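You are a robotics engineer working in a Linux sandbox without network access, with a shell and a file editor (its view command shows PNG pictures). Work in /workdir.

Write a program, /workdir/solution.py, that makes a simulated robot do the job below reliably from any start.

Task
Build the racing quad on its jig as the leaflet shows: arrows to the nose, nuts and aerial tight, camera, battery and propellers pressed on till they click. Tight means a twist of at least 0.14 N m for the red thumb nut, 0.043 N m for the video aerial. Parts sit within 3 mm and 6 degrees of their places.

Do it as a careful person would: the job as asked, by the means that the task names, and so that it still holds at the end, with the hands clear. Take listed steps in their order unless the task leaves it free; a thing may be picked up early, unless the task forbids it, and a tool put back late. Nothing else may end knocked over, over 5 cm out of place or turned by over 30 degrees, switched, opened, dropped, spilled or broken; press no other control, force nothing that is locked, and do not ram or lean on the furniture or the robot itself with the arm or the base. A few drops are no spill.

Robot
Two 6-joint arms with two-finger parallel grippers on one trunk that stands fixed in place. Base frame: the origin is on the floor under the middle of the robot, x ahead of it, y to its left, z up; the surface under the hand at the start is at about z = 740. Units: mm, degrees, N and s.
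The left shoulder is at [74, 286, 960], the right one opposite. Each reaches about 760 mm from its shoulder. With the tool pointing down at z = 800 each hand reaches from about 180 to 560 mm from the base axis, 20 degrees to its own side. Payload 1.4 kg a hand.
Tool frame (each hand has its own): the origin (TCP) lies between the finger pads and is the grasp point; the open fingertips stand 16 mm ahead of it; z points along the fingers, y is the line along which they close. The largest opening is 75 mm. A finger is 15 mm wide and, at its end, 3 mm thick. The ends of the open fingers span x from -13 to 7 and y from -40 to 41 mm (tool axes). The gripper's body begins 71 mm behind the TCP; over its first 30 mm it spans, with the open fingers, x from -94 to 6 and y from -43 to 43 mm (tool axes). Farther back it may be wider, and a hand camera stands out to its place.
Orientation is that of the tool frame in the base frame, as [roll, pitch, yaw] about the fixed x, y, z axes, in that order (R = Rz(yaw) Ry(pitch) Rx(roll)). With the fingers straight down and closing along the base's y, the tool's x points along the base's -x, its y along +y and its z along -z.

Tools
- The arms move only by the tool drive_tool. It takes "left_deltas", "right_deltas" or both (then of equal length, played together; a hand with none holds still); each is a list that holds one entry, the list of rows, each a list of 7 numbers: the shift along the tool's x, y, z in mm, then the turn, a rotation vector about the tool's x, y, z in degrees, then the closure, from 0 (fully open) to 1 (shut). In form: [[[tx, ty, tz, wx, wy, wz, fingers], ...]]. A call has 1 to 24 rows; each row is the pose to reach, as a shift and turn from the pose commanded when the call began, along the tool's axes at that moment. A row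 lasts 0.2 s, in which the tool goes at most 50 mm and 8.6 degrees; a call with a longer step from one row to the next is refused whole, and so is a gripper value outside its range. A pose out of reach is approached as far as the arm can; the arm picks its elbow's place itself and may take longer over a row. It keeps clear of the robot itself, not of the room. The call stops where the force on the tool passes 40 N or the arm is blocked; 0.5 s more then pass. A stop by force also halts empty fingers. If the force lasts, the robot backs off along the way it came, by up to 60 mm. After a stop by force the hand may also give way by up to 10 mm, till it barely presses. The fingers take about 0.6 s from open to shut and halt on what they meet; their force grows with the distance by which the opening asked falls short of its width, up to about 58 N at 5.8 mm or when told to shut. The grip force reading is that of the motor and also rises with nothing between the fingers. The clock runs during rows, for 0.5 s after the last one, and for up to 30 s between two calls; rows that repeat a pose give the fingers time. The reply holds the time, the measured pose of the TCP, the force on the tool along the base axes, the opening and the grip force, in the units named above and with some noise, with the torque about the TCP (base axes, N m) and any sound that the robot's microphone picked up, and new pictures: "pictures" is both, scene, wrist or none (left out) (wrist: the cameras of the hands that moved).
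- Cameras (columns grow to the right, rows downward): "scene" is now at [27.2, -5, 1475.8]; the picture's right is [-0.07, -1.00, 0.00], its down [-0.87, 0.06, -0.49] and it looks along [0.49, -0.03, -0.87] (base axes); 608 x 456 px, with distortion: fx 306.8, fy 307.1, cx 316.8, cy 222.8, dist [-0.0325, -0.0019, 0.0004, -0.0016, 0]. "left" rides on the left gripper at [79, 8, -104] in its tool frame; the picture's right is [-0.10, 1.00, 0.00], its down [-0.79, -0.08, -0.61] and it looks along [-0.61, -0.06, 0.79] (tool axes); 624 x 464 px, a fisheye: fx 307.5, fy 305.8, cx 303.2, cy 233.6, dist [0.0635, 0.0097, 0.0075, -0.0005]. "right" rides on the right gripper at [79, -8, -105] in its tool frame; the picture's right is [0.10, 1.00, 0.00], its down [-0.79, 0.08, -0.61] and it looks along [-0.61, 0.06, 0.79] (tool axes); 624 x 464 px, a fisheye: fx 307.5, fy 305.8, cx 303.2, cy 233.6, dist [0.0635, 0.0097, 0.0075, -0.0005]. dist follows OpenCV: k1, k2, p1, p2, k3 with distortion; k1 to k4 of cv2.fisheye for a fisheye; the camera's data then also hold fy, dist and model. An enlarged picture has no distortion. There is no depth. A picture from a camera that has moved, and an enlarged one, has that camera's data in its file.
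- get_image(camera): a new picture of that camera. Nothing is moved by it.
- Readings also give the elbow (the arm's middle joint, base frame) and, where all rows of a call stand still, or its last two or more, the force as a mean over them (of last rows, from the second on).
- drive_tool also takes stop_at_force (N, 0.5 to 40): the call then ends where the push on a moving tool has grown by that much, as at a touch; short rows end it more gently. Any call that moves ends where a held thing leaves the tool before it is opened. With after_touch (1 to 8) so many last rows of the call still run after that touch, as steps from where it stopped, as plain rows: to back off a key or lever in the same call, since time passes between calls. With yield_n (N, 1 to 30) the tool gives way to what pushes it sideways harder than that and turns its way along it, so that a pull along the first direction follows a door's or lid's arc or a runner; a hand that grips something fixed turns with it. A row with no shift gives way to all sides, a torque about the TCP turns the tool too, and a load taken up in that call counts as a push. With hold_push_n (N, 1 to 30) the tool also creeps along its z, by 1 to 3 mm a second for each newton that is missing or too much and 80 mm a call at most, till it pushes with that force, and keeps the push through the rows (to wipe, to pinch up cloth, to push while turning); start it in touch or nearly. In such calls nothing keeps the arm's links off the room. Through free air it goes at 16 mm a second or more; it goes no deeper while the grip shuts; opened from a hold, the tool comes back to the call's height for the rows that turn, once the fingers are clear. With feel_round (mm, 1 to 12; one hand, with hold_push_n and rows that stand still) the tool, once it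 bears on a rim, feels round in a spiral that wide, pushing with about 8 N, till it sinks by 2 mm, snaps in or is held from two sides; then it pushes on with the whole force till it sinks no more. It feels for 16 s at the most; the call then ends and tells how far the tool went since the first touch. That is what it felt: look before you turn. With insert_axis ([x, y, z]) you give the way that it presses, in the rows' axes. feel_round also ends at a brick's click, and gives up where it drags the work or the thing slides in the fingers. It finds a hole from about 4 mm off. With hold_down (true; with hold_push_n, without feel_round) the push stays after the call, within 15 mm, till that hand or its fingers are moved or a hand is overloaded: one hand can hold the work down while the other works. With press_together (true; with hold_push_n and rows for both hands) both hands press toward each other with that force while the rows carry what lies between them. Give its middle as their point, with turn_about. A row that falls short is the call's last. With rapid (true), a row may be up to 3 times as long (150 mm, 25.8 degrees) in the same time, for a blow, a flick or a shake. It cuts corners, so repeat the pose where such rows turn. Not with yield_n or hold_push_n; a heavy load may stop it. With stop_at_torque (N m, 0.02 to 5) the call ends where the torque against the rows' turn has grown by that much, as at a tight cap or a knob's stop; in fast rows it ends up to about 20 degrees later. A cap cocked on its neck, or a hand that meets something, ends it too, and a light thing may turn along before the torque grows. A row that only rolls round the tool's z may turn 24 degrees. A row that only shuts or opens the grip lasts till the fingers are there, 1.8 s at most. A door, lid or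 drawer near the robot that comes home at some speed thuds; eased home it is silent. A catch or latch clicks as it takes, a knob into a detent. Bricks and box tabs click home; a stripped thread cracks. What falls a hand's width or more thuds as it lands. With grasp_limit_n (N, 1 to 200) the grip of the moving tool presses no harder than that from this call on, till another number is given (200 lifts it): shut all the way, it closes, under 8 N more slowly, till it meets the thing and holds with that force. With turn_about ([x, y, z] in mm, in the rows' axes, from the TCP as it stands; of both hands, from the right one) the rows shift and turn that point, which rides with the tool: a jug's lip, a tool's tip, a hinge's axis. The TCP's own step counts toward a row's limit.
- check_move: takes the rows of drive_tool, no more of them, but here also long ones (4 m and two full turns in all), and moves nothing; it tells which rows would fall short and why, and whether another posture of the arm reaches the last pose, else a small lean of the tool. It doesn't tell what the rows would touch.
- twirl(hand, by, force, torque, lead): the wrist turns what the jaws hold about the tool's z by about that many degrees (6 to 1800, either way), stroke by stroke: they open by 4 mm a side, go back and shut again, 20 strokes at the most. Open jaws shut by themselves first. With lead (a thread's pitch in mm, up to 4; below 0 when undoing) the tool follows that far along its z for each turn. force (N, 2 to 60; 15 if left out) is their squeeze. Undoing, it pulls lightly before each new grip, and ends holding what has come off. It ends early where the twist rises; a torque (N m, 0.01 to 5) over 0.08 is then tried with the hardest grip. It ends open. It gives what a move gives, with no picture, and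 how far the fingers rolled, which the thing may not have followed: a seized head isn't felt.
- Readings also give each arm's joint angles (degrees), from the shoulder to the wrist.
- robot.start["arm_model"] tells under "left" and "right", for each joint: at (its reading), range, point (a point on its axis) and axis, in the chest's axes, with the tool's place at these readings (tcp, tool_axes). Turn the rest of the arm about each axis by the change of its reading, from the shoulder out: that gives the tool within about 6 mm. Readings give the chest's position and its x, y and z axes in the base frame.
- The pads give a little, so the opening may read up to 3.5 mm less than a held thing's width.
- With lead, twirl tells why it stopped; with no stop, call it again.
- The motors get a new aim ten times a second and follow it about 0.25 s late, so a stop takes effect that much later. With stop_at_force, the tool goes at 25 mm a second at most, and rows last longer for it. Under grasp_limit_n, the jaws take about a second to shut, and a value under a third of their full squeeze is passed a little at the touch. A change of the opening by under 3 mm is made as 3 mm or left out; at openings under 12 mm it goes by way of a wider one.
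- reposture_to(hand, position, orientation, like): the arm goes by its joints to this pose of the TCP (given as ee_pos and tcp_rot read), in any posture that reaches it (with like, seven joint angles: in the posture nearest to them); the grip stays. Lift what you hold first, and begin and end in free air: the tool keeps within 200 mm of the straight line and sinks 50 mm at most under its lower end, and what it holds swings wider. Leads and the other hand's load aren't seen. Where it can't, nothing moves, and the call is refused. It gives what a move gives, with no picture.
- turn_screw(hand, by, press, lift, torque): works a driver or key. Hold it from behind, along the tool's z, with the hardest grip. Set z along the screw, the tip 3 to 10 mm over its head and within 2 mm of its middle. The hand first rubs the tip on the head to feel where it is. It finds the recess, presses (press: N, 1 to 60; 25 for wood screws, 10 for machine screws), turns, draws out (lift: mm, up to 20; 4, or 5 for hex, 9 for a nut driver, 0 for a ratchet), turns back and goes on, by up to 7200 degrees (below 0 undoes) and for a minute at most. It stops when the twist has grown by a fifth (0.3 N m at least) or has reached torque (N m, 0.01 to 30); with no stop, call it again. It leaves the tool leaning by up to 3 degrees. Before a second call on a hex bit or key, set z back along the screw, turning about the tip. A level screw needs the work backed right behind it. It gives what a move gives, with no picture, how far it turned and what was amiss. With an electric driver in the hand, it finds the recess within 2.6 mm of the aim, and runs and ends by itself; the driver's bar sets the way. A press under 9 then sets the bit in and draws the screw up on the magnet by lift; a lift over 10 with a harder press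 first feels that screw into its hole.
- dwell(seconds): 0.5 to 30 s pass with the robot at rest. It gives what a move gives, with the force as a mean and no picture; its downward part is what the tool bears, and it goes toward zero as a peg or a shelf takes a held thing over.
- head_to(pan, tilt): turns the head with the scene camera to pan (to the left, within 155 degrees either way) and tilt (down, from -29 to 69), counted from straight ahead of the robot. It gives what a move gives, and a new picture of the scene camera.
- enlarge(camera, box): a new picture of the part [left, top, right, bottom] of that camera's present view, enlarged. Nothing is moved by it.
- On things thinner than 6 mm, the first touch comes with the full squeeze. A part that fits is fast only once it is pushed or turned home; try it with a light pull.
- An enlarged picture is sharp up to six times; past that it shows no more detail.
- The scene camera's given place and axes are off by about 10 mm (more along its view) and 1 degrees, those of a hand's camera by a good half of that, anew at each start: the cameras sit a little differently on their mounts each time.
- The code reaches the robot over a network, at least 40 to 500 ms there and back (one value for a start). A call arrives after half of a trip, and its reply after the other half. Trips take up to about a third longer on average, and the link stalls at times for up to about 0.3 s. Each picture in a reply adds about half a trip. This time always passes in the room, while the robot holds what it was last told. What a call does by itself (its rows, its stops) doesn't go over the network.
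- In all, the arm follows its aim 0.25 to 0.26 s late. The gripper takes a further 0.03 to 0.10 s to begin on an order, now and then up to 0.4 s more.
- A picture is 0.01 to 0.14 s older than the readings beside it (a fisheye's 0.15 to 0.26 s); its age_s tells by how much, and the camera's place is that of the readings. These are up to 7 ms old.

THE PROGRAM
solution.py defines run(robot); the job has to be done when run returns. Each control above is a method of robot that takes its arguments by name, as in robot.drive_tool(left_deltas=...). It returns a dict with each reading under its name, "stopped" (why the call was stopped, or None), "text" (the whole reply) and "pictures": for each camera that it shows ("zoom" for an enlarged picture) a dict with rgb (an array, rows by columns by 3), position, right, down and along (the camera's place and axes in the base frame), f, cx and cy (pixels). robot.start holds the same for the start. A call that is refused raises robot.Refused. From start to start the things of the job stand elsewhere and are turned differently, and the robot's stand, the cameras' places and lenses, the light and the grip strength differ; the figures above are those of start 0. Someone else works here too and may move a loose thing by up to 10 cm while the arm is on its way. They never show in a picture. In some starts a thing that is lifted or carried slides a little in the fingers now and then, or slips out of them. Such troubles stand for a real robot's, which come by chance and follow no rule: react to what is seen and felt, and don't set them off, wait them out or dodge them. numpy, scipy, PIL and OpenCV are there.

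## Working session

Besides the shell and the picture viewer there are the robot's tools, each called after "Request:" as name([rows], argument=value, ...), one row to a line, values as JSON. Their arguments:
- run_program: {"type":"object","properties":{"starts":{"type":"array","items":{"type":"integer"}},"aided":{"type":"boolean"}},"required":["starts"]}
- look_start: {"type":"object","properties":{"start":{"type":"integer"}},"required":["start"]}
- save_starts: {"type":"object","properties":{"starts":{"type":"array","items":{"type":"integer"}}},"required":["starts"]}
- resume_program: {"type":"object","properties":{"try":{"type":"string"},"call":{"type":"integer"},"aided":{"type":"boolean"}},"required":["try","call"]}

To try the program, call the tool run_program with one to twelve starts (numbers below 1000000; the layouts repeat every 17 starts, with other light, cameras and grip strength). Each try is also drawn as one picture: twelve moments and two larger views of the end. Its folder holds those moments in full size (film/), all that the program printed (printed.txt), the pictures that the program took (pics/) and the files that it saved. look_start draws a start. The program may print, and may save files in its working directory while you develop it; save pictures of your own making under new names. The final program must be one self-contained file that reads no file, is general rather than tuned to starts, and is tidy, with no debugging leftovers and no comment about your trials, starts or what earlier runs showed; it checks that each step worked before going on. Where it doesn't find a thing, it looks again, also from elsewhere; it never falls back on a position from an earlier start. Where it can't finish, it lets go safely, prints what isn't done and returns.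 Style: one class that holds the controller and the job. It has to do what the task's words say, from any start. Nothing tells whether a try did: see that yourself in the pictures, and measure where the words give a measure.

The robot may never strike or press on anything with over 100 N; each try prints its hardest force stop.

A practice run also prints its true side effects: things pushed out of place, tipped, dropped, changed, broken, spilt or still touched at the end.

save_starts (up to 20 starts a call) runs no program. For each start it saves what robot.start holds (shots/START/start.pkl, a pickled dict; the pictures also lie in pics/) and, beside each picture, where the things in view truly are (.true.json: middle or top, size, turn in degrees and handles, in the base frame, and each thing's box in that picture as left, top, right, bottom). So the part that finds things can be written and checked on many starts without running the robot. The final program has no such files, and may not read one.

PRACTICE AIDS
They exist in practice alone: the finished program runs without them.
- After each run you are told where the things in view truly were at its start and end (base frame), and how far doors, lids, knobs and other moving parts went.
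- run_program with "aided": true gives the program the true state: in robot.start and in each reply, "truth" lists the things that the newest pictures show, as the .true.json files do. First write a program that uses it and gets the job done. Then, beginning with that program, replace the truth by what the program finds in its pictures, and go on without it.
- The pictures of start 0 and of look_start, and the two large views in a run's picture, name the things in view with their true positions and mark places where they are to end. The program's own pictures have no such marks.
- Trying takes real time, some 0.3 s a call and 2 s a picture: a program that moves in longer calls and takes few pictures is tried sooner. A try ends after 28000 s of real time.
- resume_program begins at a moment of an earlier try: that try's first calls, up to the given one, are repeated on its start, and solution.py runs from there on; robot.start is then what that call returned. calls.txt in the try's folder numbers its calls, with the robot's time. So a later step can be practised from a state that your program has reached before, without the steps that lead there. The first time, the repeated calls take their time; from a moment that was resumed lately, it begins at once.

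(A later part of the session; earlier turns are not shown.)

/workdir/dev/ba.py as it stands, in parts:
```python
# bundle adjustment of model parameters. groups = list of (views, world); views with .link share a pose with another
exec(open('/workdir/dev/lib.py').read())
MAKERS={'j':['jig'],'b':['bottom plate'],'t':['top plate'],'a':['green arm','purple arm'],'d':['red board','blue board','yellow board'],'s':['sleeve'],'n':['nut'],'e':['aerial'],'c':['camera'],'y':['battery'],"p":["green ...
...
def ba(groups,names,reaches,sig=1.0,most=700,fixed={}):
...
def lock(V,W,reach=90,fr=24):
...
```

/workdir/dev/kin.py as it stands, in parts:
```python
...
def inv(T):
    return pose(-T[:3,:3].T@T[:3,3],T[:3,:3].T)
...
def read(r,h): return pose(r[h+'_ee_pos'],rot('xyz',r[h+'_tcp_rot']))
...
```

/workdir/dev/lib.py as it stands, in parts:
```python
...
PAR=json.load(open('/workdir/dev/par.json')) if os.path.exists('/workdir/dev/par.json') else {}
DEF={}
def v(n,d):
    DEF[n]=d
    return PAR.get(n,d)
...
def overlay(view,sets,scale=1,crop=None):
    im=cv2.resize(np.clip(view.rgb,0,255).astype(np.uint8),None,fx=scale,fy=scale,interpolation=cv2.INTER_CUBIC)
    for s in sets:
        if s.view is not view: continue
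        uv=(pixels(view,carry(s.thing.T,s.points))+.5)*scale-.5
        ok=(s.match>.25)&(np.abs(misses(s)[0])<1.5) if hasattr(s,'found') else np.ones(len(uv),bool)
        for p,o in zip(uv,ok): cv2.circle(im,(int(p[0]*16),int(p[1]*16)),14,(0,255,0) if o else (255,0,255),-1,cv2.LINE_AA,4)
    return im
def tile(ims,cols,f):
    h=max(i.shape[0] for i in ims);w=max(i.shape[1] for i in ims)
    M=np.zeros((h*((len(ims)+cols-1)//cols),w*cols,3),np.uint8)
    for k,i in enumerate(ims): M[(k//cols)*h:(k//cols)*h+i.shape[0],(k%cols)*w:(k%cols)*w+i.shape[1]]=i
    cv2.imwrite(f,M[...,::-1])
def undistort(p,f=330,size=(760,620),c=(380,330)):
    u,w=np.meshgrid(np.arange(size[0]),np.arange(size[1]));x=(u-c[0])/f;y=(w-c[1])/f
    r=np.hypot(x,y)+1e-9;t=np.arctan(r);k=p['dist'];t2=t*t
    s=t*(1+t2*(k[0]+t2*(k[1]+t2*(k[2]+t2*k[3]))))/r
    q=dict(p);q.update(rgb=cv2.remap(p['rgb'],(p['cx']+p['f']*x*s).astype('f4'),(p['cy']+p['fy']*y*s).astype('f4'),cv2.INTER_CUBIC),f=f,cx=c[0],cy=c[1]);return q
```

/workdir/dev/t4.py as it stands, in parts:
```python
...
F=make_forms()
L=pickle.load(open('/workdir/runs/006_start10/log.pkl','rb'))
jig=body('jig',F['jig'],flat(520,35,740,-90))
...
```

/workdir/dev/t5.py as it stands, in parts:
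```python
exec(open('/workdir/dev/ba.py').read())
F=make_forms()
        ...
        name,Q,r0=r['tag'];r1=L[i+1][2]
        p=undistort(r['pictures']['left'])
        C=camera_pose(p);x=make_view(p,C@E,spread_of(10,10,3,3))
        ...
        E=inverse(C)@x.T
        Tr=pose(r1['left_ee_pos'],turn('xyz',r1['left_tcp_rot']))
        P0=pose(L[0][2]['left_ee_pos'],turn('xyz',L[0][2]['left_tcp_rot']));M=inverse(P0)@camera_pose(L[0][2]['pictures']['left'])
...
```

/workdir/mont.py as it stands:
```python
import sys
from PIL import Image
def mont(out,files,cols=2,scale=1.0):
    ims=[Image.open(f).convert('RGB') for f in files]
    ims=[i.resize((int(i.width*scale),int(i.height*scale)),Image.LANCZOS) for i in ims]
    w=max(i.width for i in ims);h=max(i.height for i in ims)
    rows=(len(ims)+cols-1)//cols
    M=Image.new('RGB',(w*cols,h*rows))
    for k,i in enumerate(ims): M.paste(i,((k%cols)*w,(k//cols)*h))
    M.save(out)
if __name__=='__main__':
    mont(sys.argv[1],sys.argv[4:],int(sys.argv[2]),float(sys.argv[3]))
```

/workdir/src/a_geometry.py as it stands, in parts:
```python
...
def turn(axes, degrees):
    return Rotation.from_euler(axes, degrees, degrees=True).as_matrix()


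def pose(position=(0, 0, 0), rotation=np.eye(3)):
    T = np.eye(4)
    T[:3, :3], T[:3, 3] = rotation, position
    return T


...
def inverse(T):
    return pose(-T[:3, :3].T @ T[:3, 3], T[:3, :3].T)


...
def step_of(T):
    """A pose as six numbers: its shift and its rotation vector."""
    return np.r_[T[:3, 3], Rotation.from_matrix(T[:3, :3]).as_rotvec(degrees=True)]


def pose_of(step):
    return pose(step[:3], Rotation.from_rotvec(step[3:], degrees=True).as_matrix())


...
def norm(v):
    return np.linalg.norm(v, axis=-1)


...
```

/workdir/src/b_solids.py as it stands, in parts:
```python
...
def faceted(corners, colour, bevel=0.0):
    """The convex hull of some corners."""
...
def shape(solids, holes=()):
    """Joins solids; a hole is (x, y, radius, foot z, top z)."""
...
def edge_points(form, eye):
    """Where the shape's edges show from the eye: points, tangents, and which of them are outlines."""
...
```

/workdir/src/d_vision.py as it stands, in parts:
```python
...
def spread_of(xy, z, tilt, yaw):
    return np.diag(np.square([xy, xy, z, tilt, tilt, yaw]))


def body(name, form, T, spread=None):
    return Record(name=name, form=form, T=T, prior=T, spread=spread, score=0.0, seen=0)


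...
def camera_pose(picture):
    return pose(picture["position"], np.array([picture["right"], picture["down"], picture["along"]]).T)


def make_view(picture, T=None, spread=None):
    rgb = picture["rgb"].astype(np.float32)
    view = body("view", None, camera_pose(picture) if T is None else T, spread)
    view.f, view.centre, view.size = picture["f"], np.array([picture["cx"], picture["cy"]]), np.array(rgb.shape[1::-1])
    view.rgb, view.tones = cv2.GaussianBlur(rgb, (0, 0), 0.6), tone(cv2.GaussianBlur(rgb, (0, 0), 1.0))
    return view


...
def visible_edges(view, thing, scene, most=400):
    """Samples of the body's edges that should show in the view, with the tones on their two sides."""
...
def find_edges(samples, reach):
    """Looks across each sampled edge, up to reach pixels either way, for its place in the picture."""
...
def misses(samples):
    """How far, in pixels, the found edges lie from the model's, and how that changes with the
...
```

View /workdir/v/a.png

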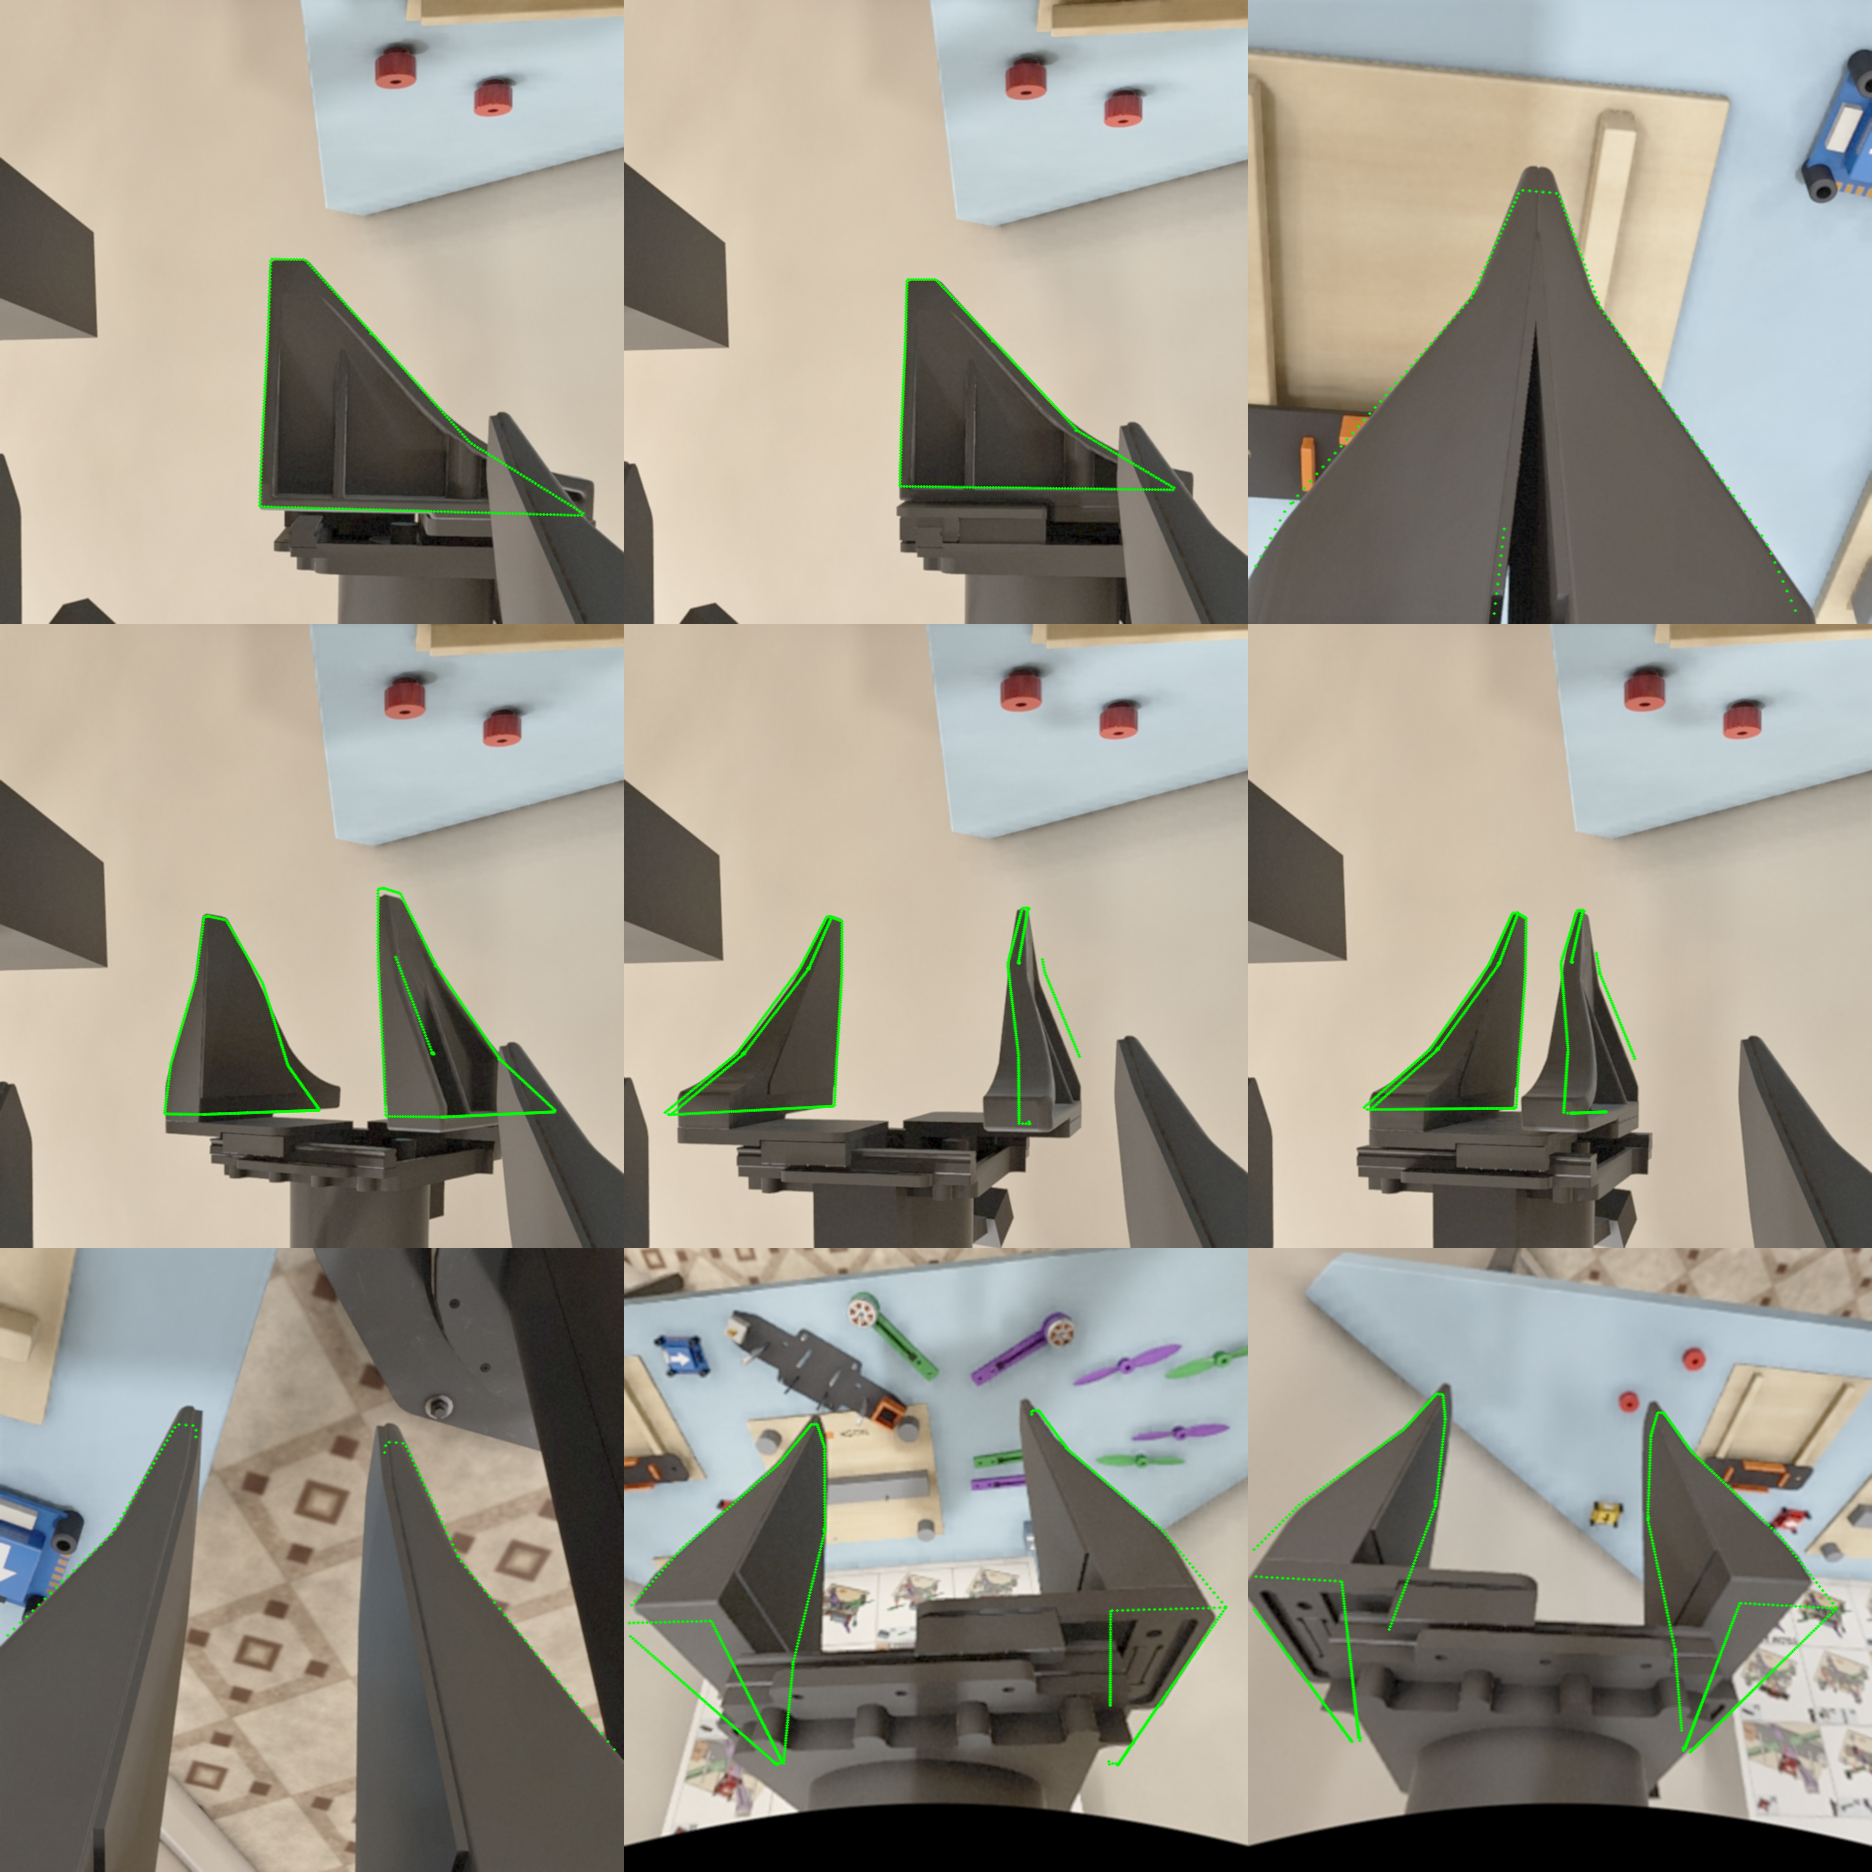

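```bash
cd /workdir; cat > src/c_robot.py <<'E'


# ---------------------------------------------------------------- the robot

def hand_shape(opening):
    """The two fingers in the tool frame; a station is (z, back x, inner y, thickness in front and at the back)."""
    stations = [(16, v('f.x0', -4.5), 0, v('f.t0', 2), v('f.u0', 2)), (v('f.z1', -7), v('f.x1', -25), v('f.i1', 0), v('f.t1', 6.5), v('f.u1', 5)),
                (v('f.z2', -40), v('f.x2', -57), v('f.i2', 1.5), v('f.t2', 20), v('f.u2', 13)), (v('f.z3', -56), v('f.x3', -90), v('f.i3', 2.5), v('f.t3', 22), v('f.u3', 22))]
    rings = [[(6, inner, z), (6, front, z), (x, back, z), (x, inner, z)] for z, x, inner, front, back in stations]
    return shape([faceted((np.array(a + b) + (0, opening / 2, 0)) * (1, side, 1), BLACK, v('f.b', 0.8))
                  for a, b in zip(rings, rings[1:]) for side in (1, -1)])
E
cat > dev/t6.py <<'E'
exec(open('/workdir/dev/lib.py').read())
from scipy.optimize import least_squares
def rd(r,h): return pose(r[h+'_ee_pos'],turn('xyz',r[h+'_tcp_rot']))
L=pickle.load(open('/workdir/runs/006_start10/log.pkl','rb'))
exec(open('/workdir/dev/ba.py').read())
G=[]
def add(p,T,op,own,link=None,reach=40):
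    b=body('finger',hand_shape(op),np.eye(4));b.op=op
    x=make_view(p,inverse(T)@camera_pose(p),spread_of(4,4,.5,.5) if own else spread_of(30,30,4,4))
    if link is not None: x.link=link;x.T=link.T
    else: lock(x,[b],reach if own else 160,14)
    G.append(([x],[b]));return x
r=L[0][2]
m=add(undistort(r['pictures']['right'],400,(624,400),(312,150)),rd(r,'right'),75,1)
for i,(n,k,r) in enumerate(L):
    if n=='enlarge':
        r0=[x[2] for x in L[:i] if 'right_opening' in x[2]][-1];own=k['camera']=='right'
        add(r['pictures']['zoom'],rd(r0,'right'),r0['right_opening'],own,m if own else None)
for s in range(17):
    r=pickle.load(open(f'/workdir/shots/{s}/start.pkl','rb'))
    for h in('left','right'): add(undistort(r['pictures'][h],400,(624,400),(312,150)),rd(r,h),75,1)
names=[n for n in DEF if n[0]=='f' and n!='f.b']
for it,reach in enumerate((8,6,5,4,3,3,3)):
    forms={op:hand_shape(op) for op in {W[0].op for V,W in G}}
    alt={}
    for n in names:
        old=PAR.get(n,DEF[n]);PAR[n]=old+1e-4;alt[n]={op:hand_shape(op) for op in forms};PAR[n]=old
    free=[V[0] for V,W in G if not hasattr(V[0],'link')];slot={id(b):np.arange(6*k,6*k+6) for k,b in enumerate(free)};N0=6*len(free);N=N0+len(names)
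    H=np.zeros((N,N));g=np.zeros(N);sets=[]
    for b in free: info=np.linalg.inv(b.spread);i=slot[id(b)];H[np.ix_(i,i)]=info;g[i]=-info@step_of(inverse(b.prior)@b.T)
    for k,n in enumerate(names): H[N0+k,N0+k]=1/4;g[N0+k]=-(PAR.get(n,DEF[n])-DEF[n])/4
    for (x,),(b,) in G:
        b.form=forms[b.op];s=visible_edges(x,b,[b],600);R=max(3,int(reach*x.f/400 if hasattr(x,'link') else reach));find_edges(s,R);sets.append(s)
        mm,Jb,Jc=misses(s);w=s.weight/(1+(mm/(.4*R))**2)**2/(.5+.4*R)**2*.2
        D=[]
        for n in names:
            P=edge_points(alt[n][b.op],x.T[:3,3]).points
            j=np.argmin(norm(P[None]-s.points[:,None]),1) if len(P)!=len(b.form.edges) or norm(P[s.index]-s.points).max()>.01 else s.index
            d=(P[j]-s.points)/1e-4;d[norm(d)>5]=0;D.append(dot(Jb[:,:3],d))
        J=np.c_[Jc,np.array(D).T];i=np.r_[slot[id(getattr(x,'link',x))],N0:N];H[np.ix_(i,i)]+=J.T@(J*w[:,None]);g[i]+=J.T@(mm*w)
    st=np.linalg.solve(H,g)
    for b in free: b.T=b.T@pose_of(st[slot[id(b)]])
    for (x,),_ in G:
        if hasattr(x,'link'): x.T=x.link.T
    for k,n in enumerate(names): PAR[n]=PAR.get(n,DEF[n])+st[N0+k]
    print(np.median(np.abs(np.concatenate([misses(s)[0] for s in sets]))))
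print({n:round(float(PAR[n]),2) for n in names})
E=np.array([np.r_[x.T[:3,3]-x.prior[:3,3],step_of(inverse(x.prior)@x.T)[3:]] for (x,),_ in G[8:]]);print(E[0::2].mean(0),E[0::2].std(0),E[1::2].mean(0),E[1::2].std(0))
ims=[]
for ((x,),_),s in list(zip(G,sets))[:12]:
    x.rgb=255*(x.rgb/255)**.5;ims.append(overlay(x,[s]))
tile(ims,4,'/workdir/v/a.png')
E
time python dev/t6.py
```

```text
Traceback (most recent call last):
  File "/workdir/dev/t6.py", line 33, in <module>
    b.form=forms[b.op];s=visible_edges(x,b,[b],600);R=max(3,int(reach*x.f/400 if hasattr(x,'link') else reach));find_edges(s,R);sets.append(s)
                                                                                                                ~~~~~~~~~~^^^^^
  File "/workdir/src/d_vision.py", line 125, in find_edges
    tones = read_pixels(view.tones, line)
  File "/workdir/src/d_vision.py", line 59, in read_pixels
    grid = uv.reshape(len(uv), -1, 2)
ValueError: cannot reshape array of size 0 into shape (0,newaxis,2)

real	0m4.837s
user	0m4.276s
sys	0m0.501s
```

View /workdir/v/a.png

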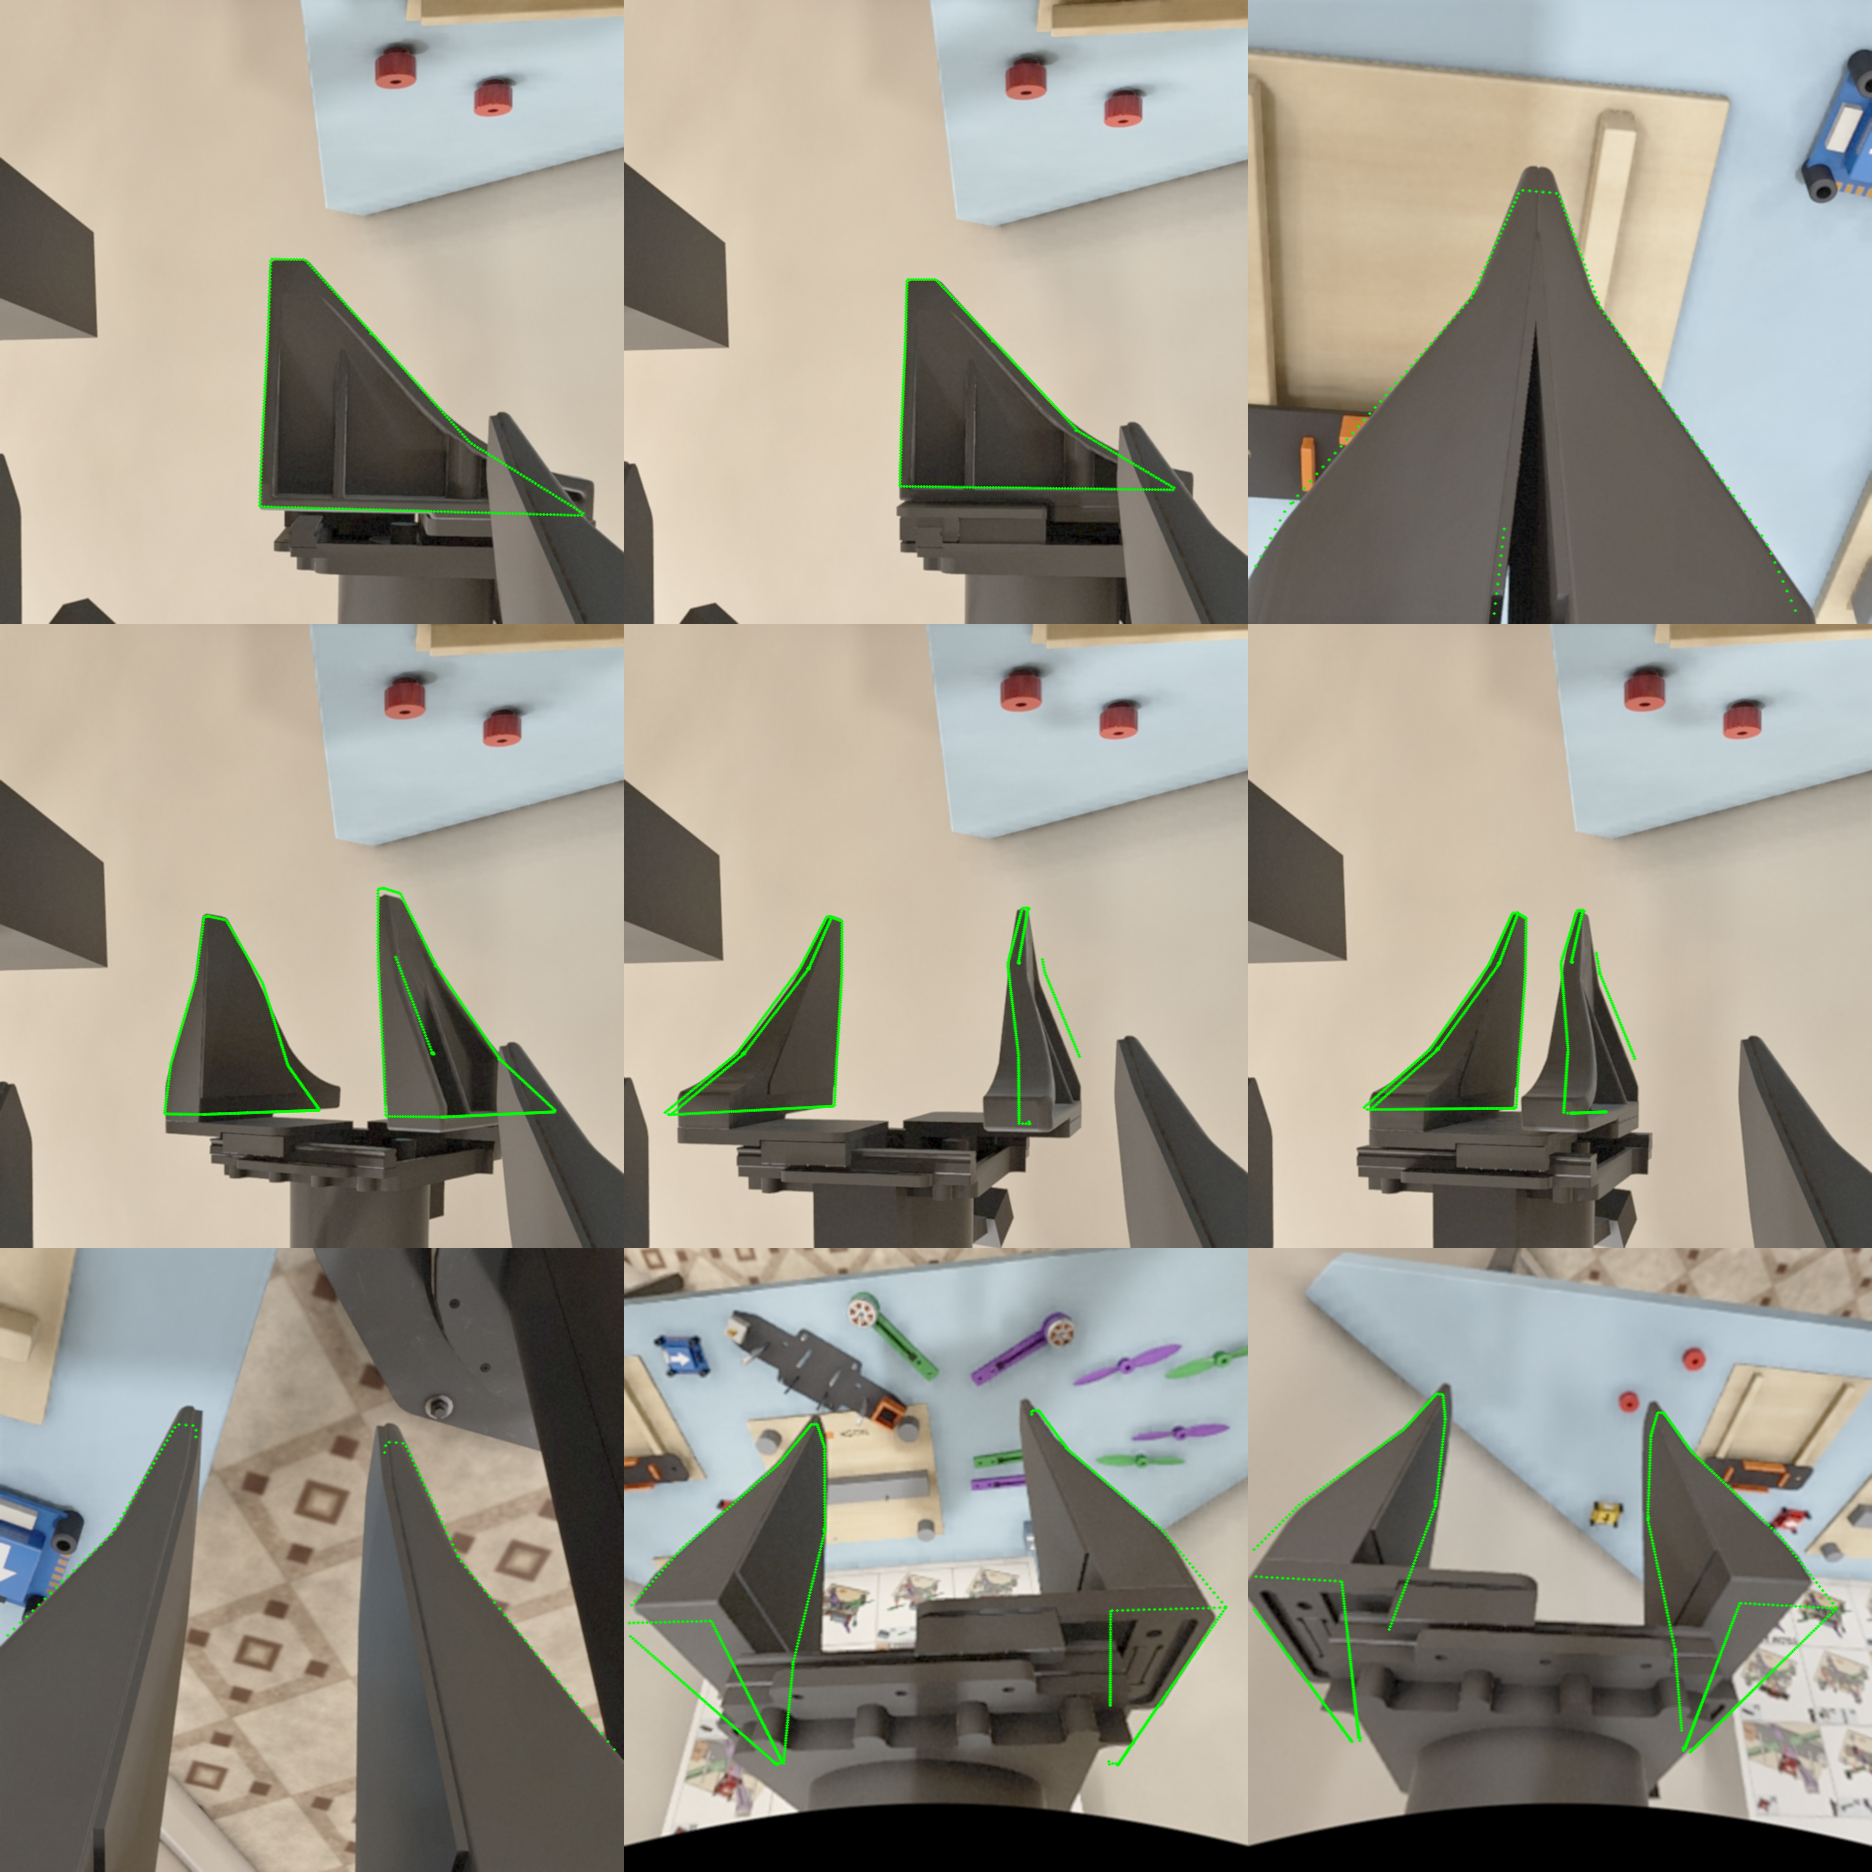

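```bash
cd /workdir; sed -i "s/b=body('finger',hand_shape(op),np.eye(4))/H0=pose((0,0,1500),np.diag([-1.,1,-1]));b=body('finger',hand_shape(op),H0)/; s/make_view(p,inverse(T)@camera_pose(p)/make_view(p,H0@inverse(T)@camera_pose(p)/; s/edge_points(alt\[n\]\[b.op\],x.T\[:3,3\])/edge_points(alt[n][b.op],carry(inverse(b.T),x.T[:3,3]))/" dev/t6.py; time python dev/t6.py && python mont.py v/a.png 1 0.8 v/a.png
```

```text
2.535084429778661
1.5310111295325002
1.3292802309844882
1.2311658666998306
1.1762623890334145
1.1343129545472936
1.1303950352722087
{'f.x0': -5.87, 'f.t0': 3.2, 'f.u0': 1.07, 'f.z1': -8.89, 'f.x1': -26.35, 'f.i1': 0.23, 'f.t1': 7.16, 'f.u1': 5.59, 'f.z2': -40.96, 'f.x2': -56.61, 'f.i2': 2.58, 'f.t2': 20.31, 'f.u2': 15.29, 'f.z3': -56.16, 'f.x3': -89.74, 'f.i3': 3.73, 'f.t3': 24.42, 'f.u3': 23.76}
[-0.48  1.09 -0.99  0.07  0.   -0.09] [2.36 4.14 2.44 0.15 0.22 0.27] [-1.66  0.15 -0.47  0.02  0.1   0.06] [2.53 2.64 2.85 0.13 0.17 0.27]
real	0m14.320s
user	0m13.576s
sys	0m0.741s
```

View /workdir/v/a.png

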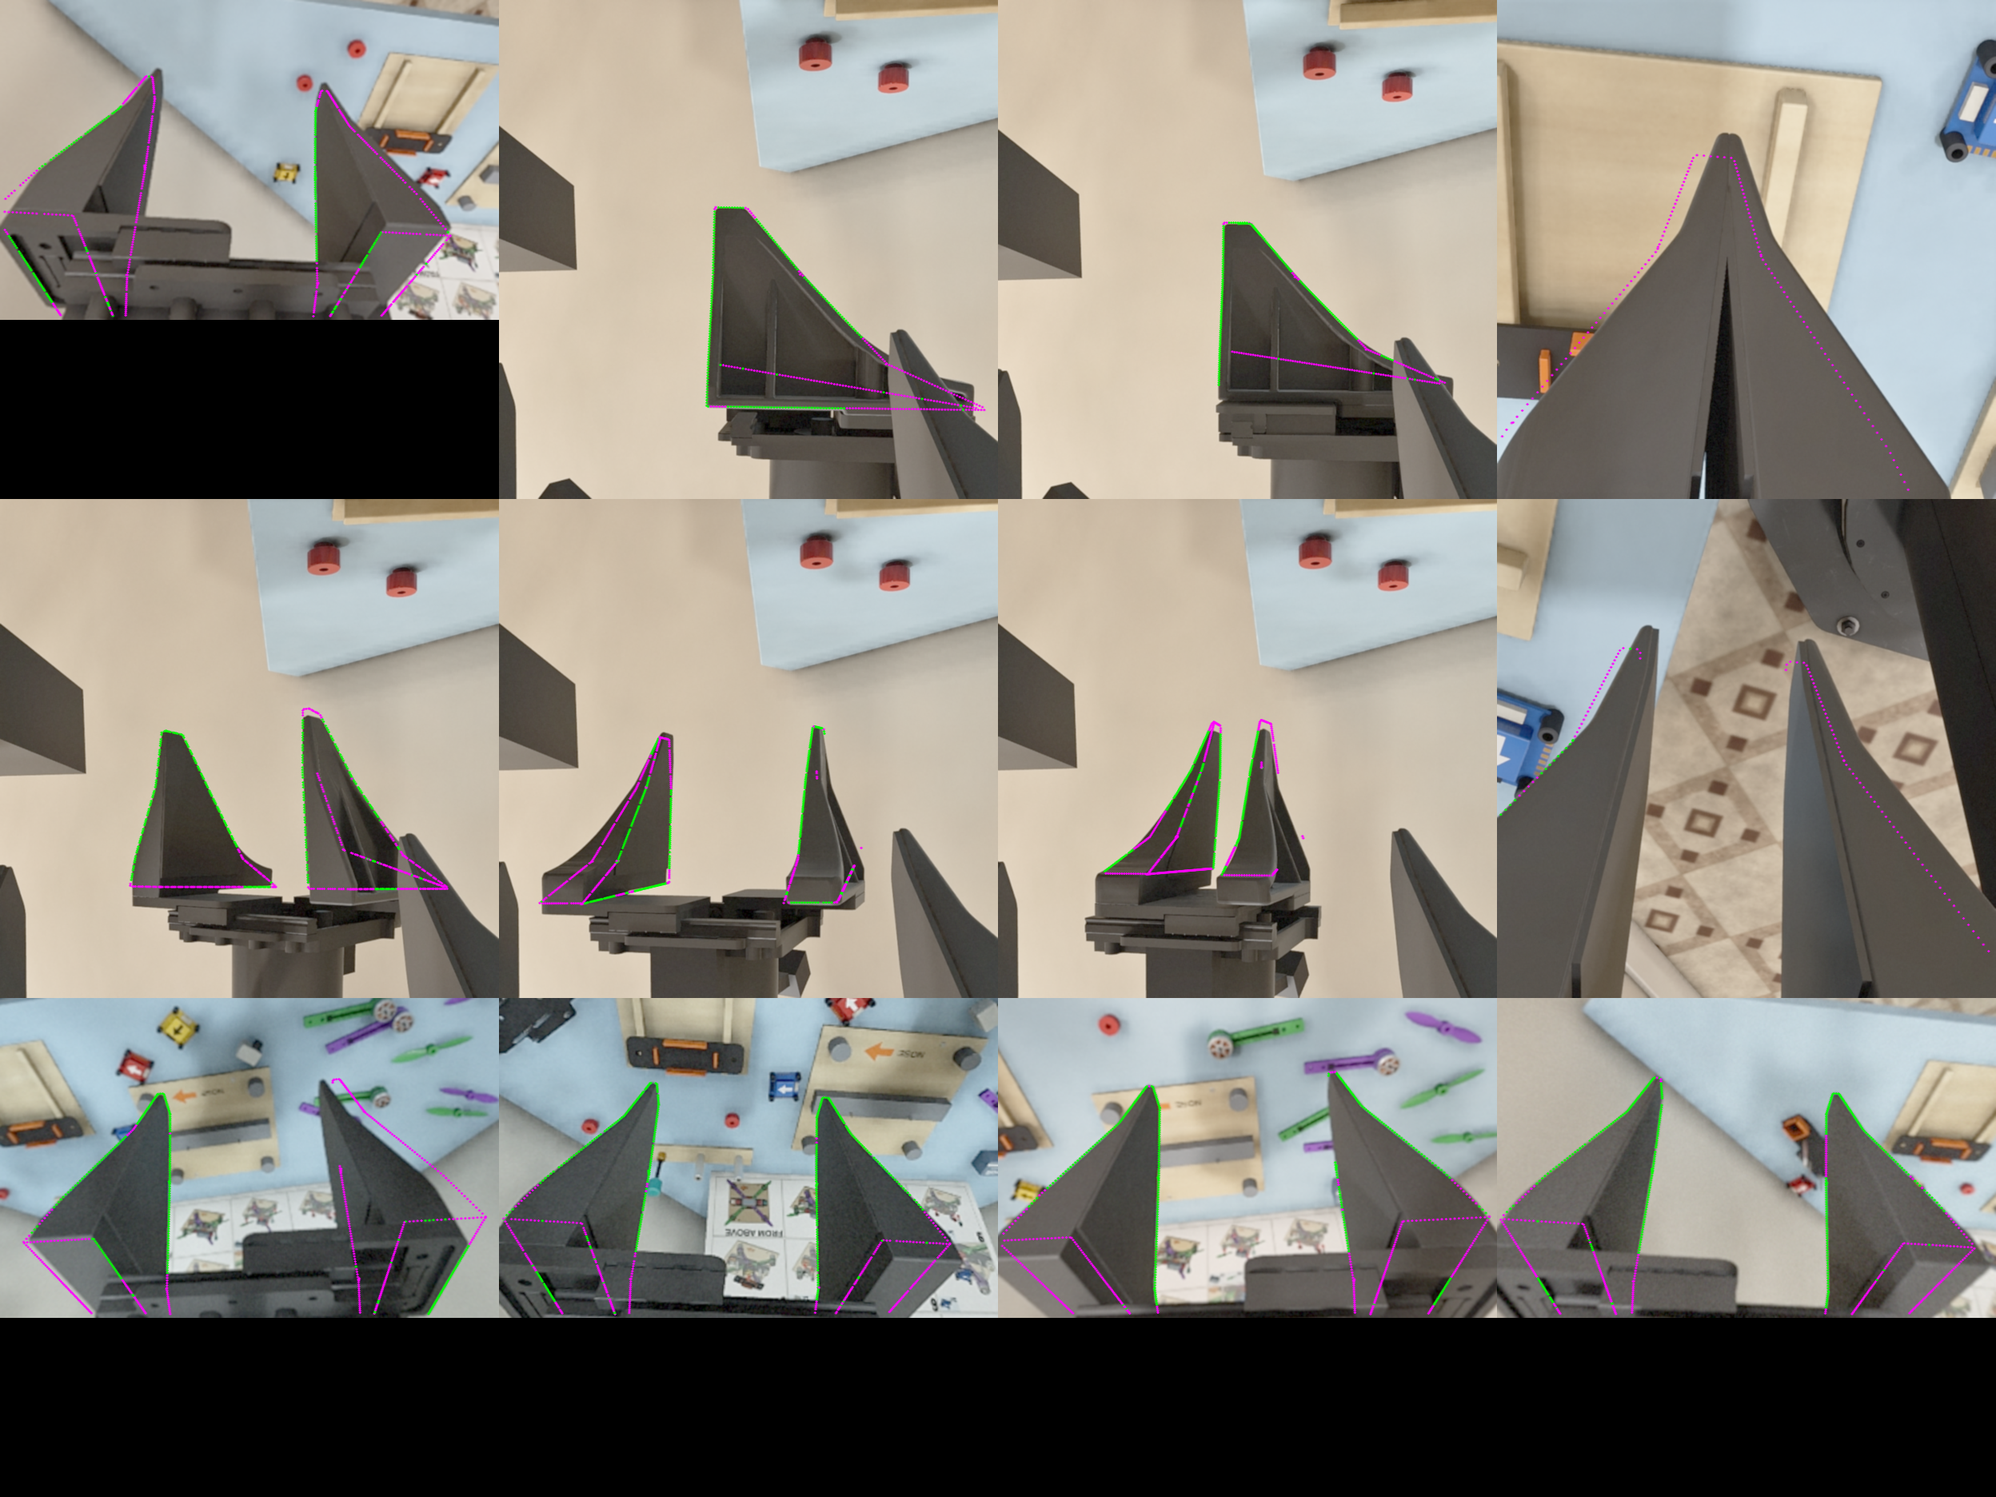

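```bash
cd /workdir; cat > src/c_robot.py <<'E'


# ---------------------------------------------------------------- the robot

def hand_shape(opening):
    """The fingers and their rail in the tool frame; a station is (z, back x, inner y, thickness in front and behind)."""
    stations = [(16, v('f.x0', -5), 0, v('f.t0', 2), v('f.u0', 2)), (v('f.z1', -8), v('f.x1', -26), v('f.i1', 0), v('f.t1', 7), v('f.u1', 5.5)),
                (-40, v('f.x2', -56), v('f.i2', 2), v('f.t2', 20), v('f.u2', 15)), (-56, -90, 3, 24, 24)]
    rings = [[(6, inner, z), (6, front, z), (x, back, z), (x, inner, z)] for z, x, inner, front, back in stations]
    form = shape([faceted((np.array(a + b) + (0, opening / 2, 0)) * (1, side, 1), BLACK, v('f.b', 0.8))
                  for a, b in zip(rings, rings[1:]) for side in (1, -1)] + [box(-90, 0, -43, 43, -80, -57, BLACK)])
    form.edges = form.edges[form.edges[:, 2] > -33]
    return form
E
python - <<'E'
p='/workdir/dev/t6.py';s=open(p).read()
s=s.replace("else: lock(x,[b],reach if own else 160,14)","""else:
        T0=x.T;best=[]
        for d in ((-6,-2,2,6) if own else (-30,-15,0,15,30)):
            x.T=T0@pose((0,0,d));sc=lock(x,[b],reach if own else 160,8);best.append((sc[0],x.T))
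        x.T=max(best,key=lambda a:a[0])[1]""")
s=s.replace("w=s.weight/","w=s.weight*s.outline/").replace("(8,6,5,4,3,3,3)","(6,5,4,4,3,3,3,3)")
open(p,'w').write(s)
E
time python dev/t6.py && python mont.py v/a.png 1 0.8 v/a.png
```

```text
0.8468691575665844
0.41002835128273035
0.3594152446322864
0.33684872646519504
0.3266965313324183
0.30792798173169755
0.2955254427937246
0.2907675899573415
{'f.x0': -6.48, 'f.t0': 2.88, 'f.u0': 2.21, 'f.z1': -9.36, 'f.x1': -27.16, 'f.i1': 0.19, 'f.t1': 7.18, 'f.u1': 7.22, 'f.x2': -55.92, 'f.i2': 2.54, 'f.t2': 19.37, 'f.u2': 17.7}
[-1.13  1.22  0.61  0.02  0.05 -0.05] [4.63 4.13 5.79 0.09 0.18 0.27] [-1.49  0.02  0.08  0.02  0.07  0.06] [2.64 2.49 4.29 0.13 0.12 0.23]
real	0m22.962s
user	0m22.146s
sys	0m0.799s
```

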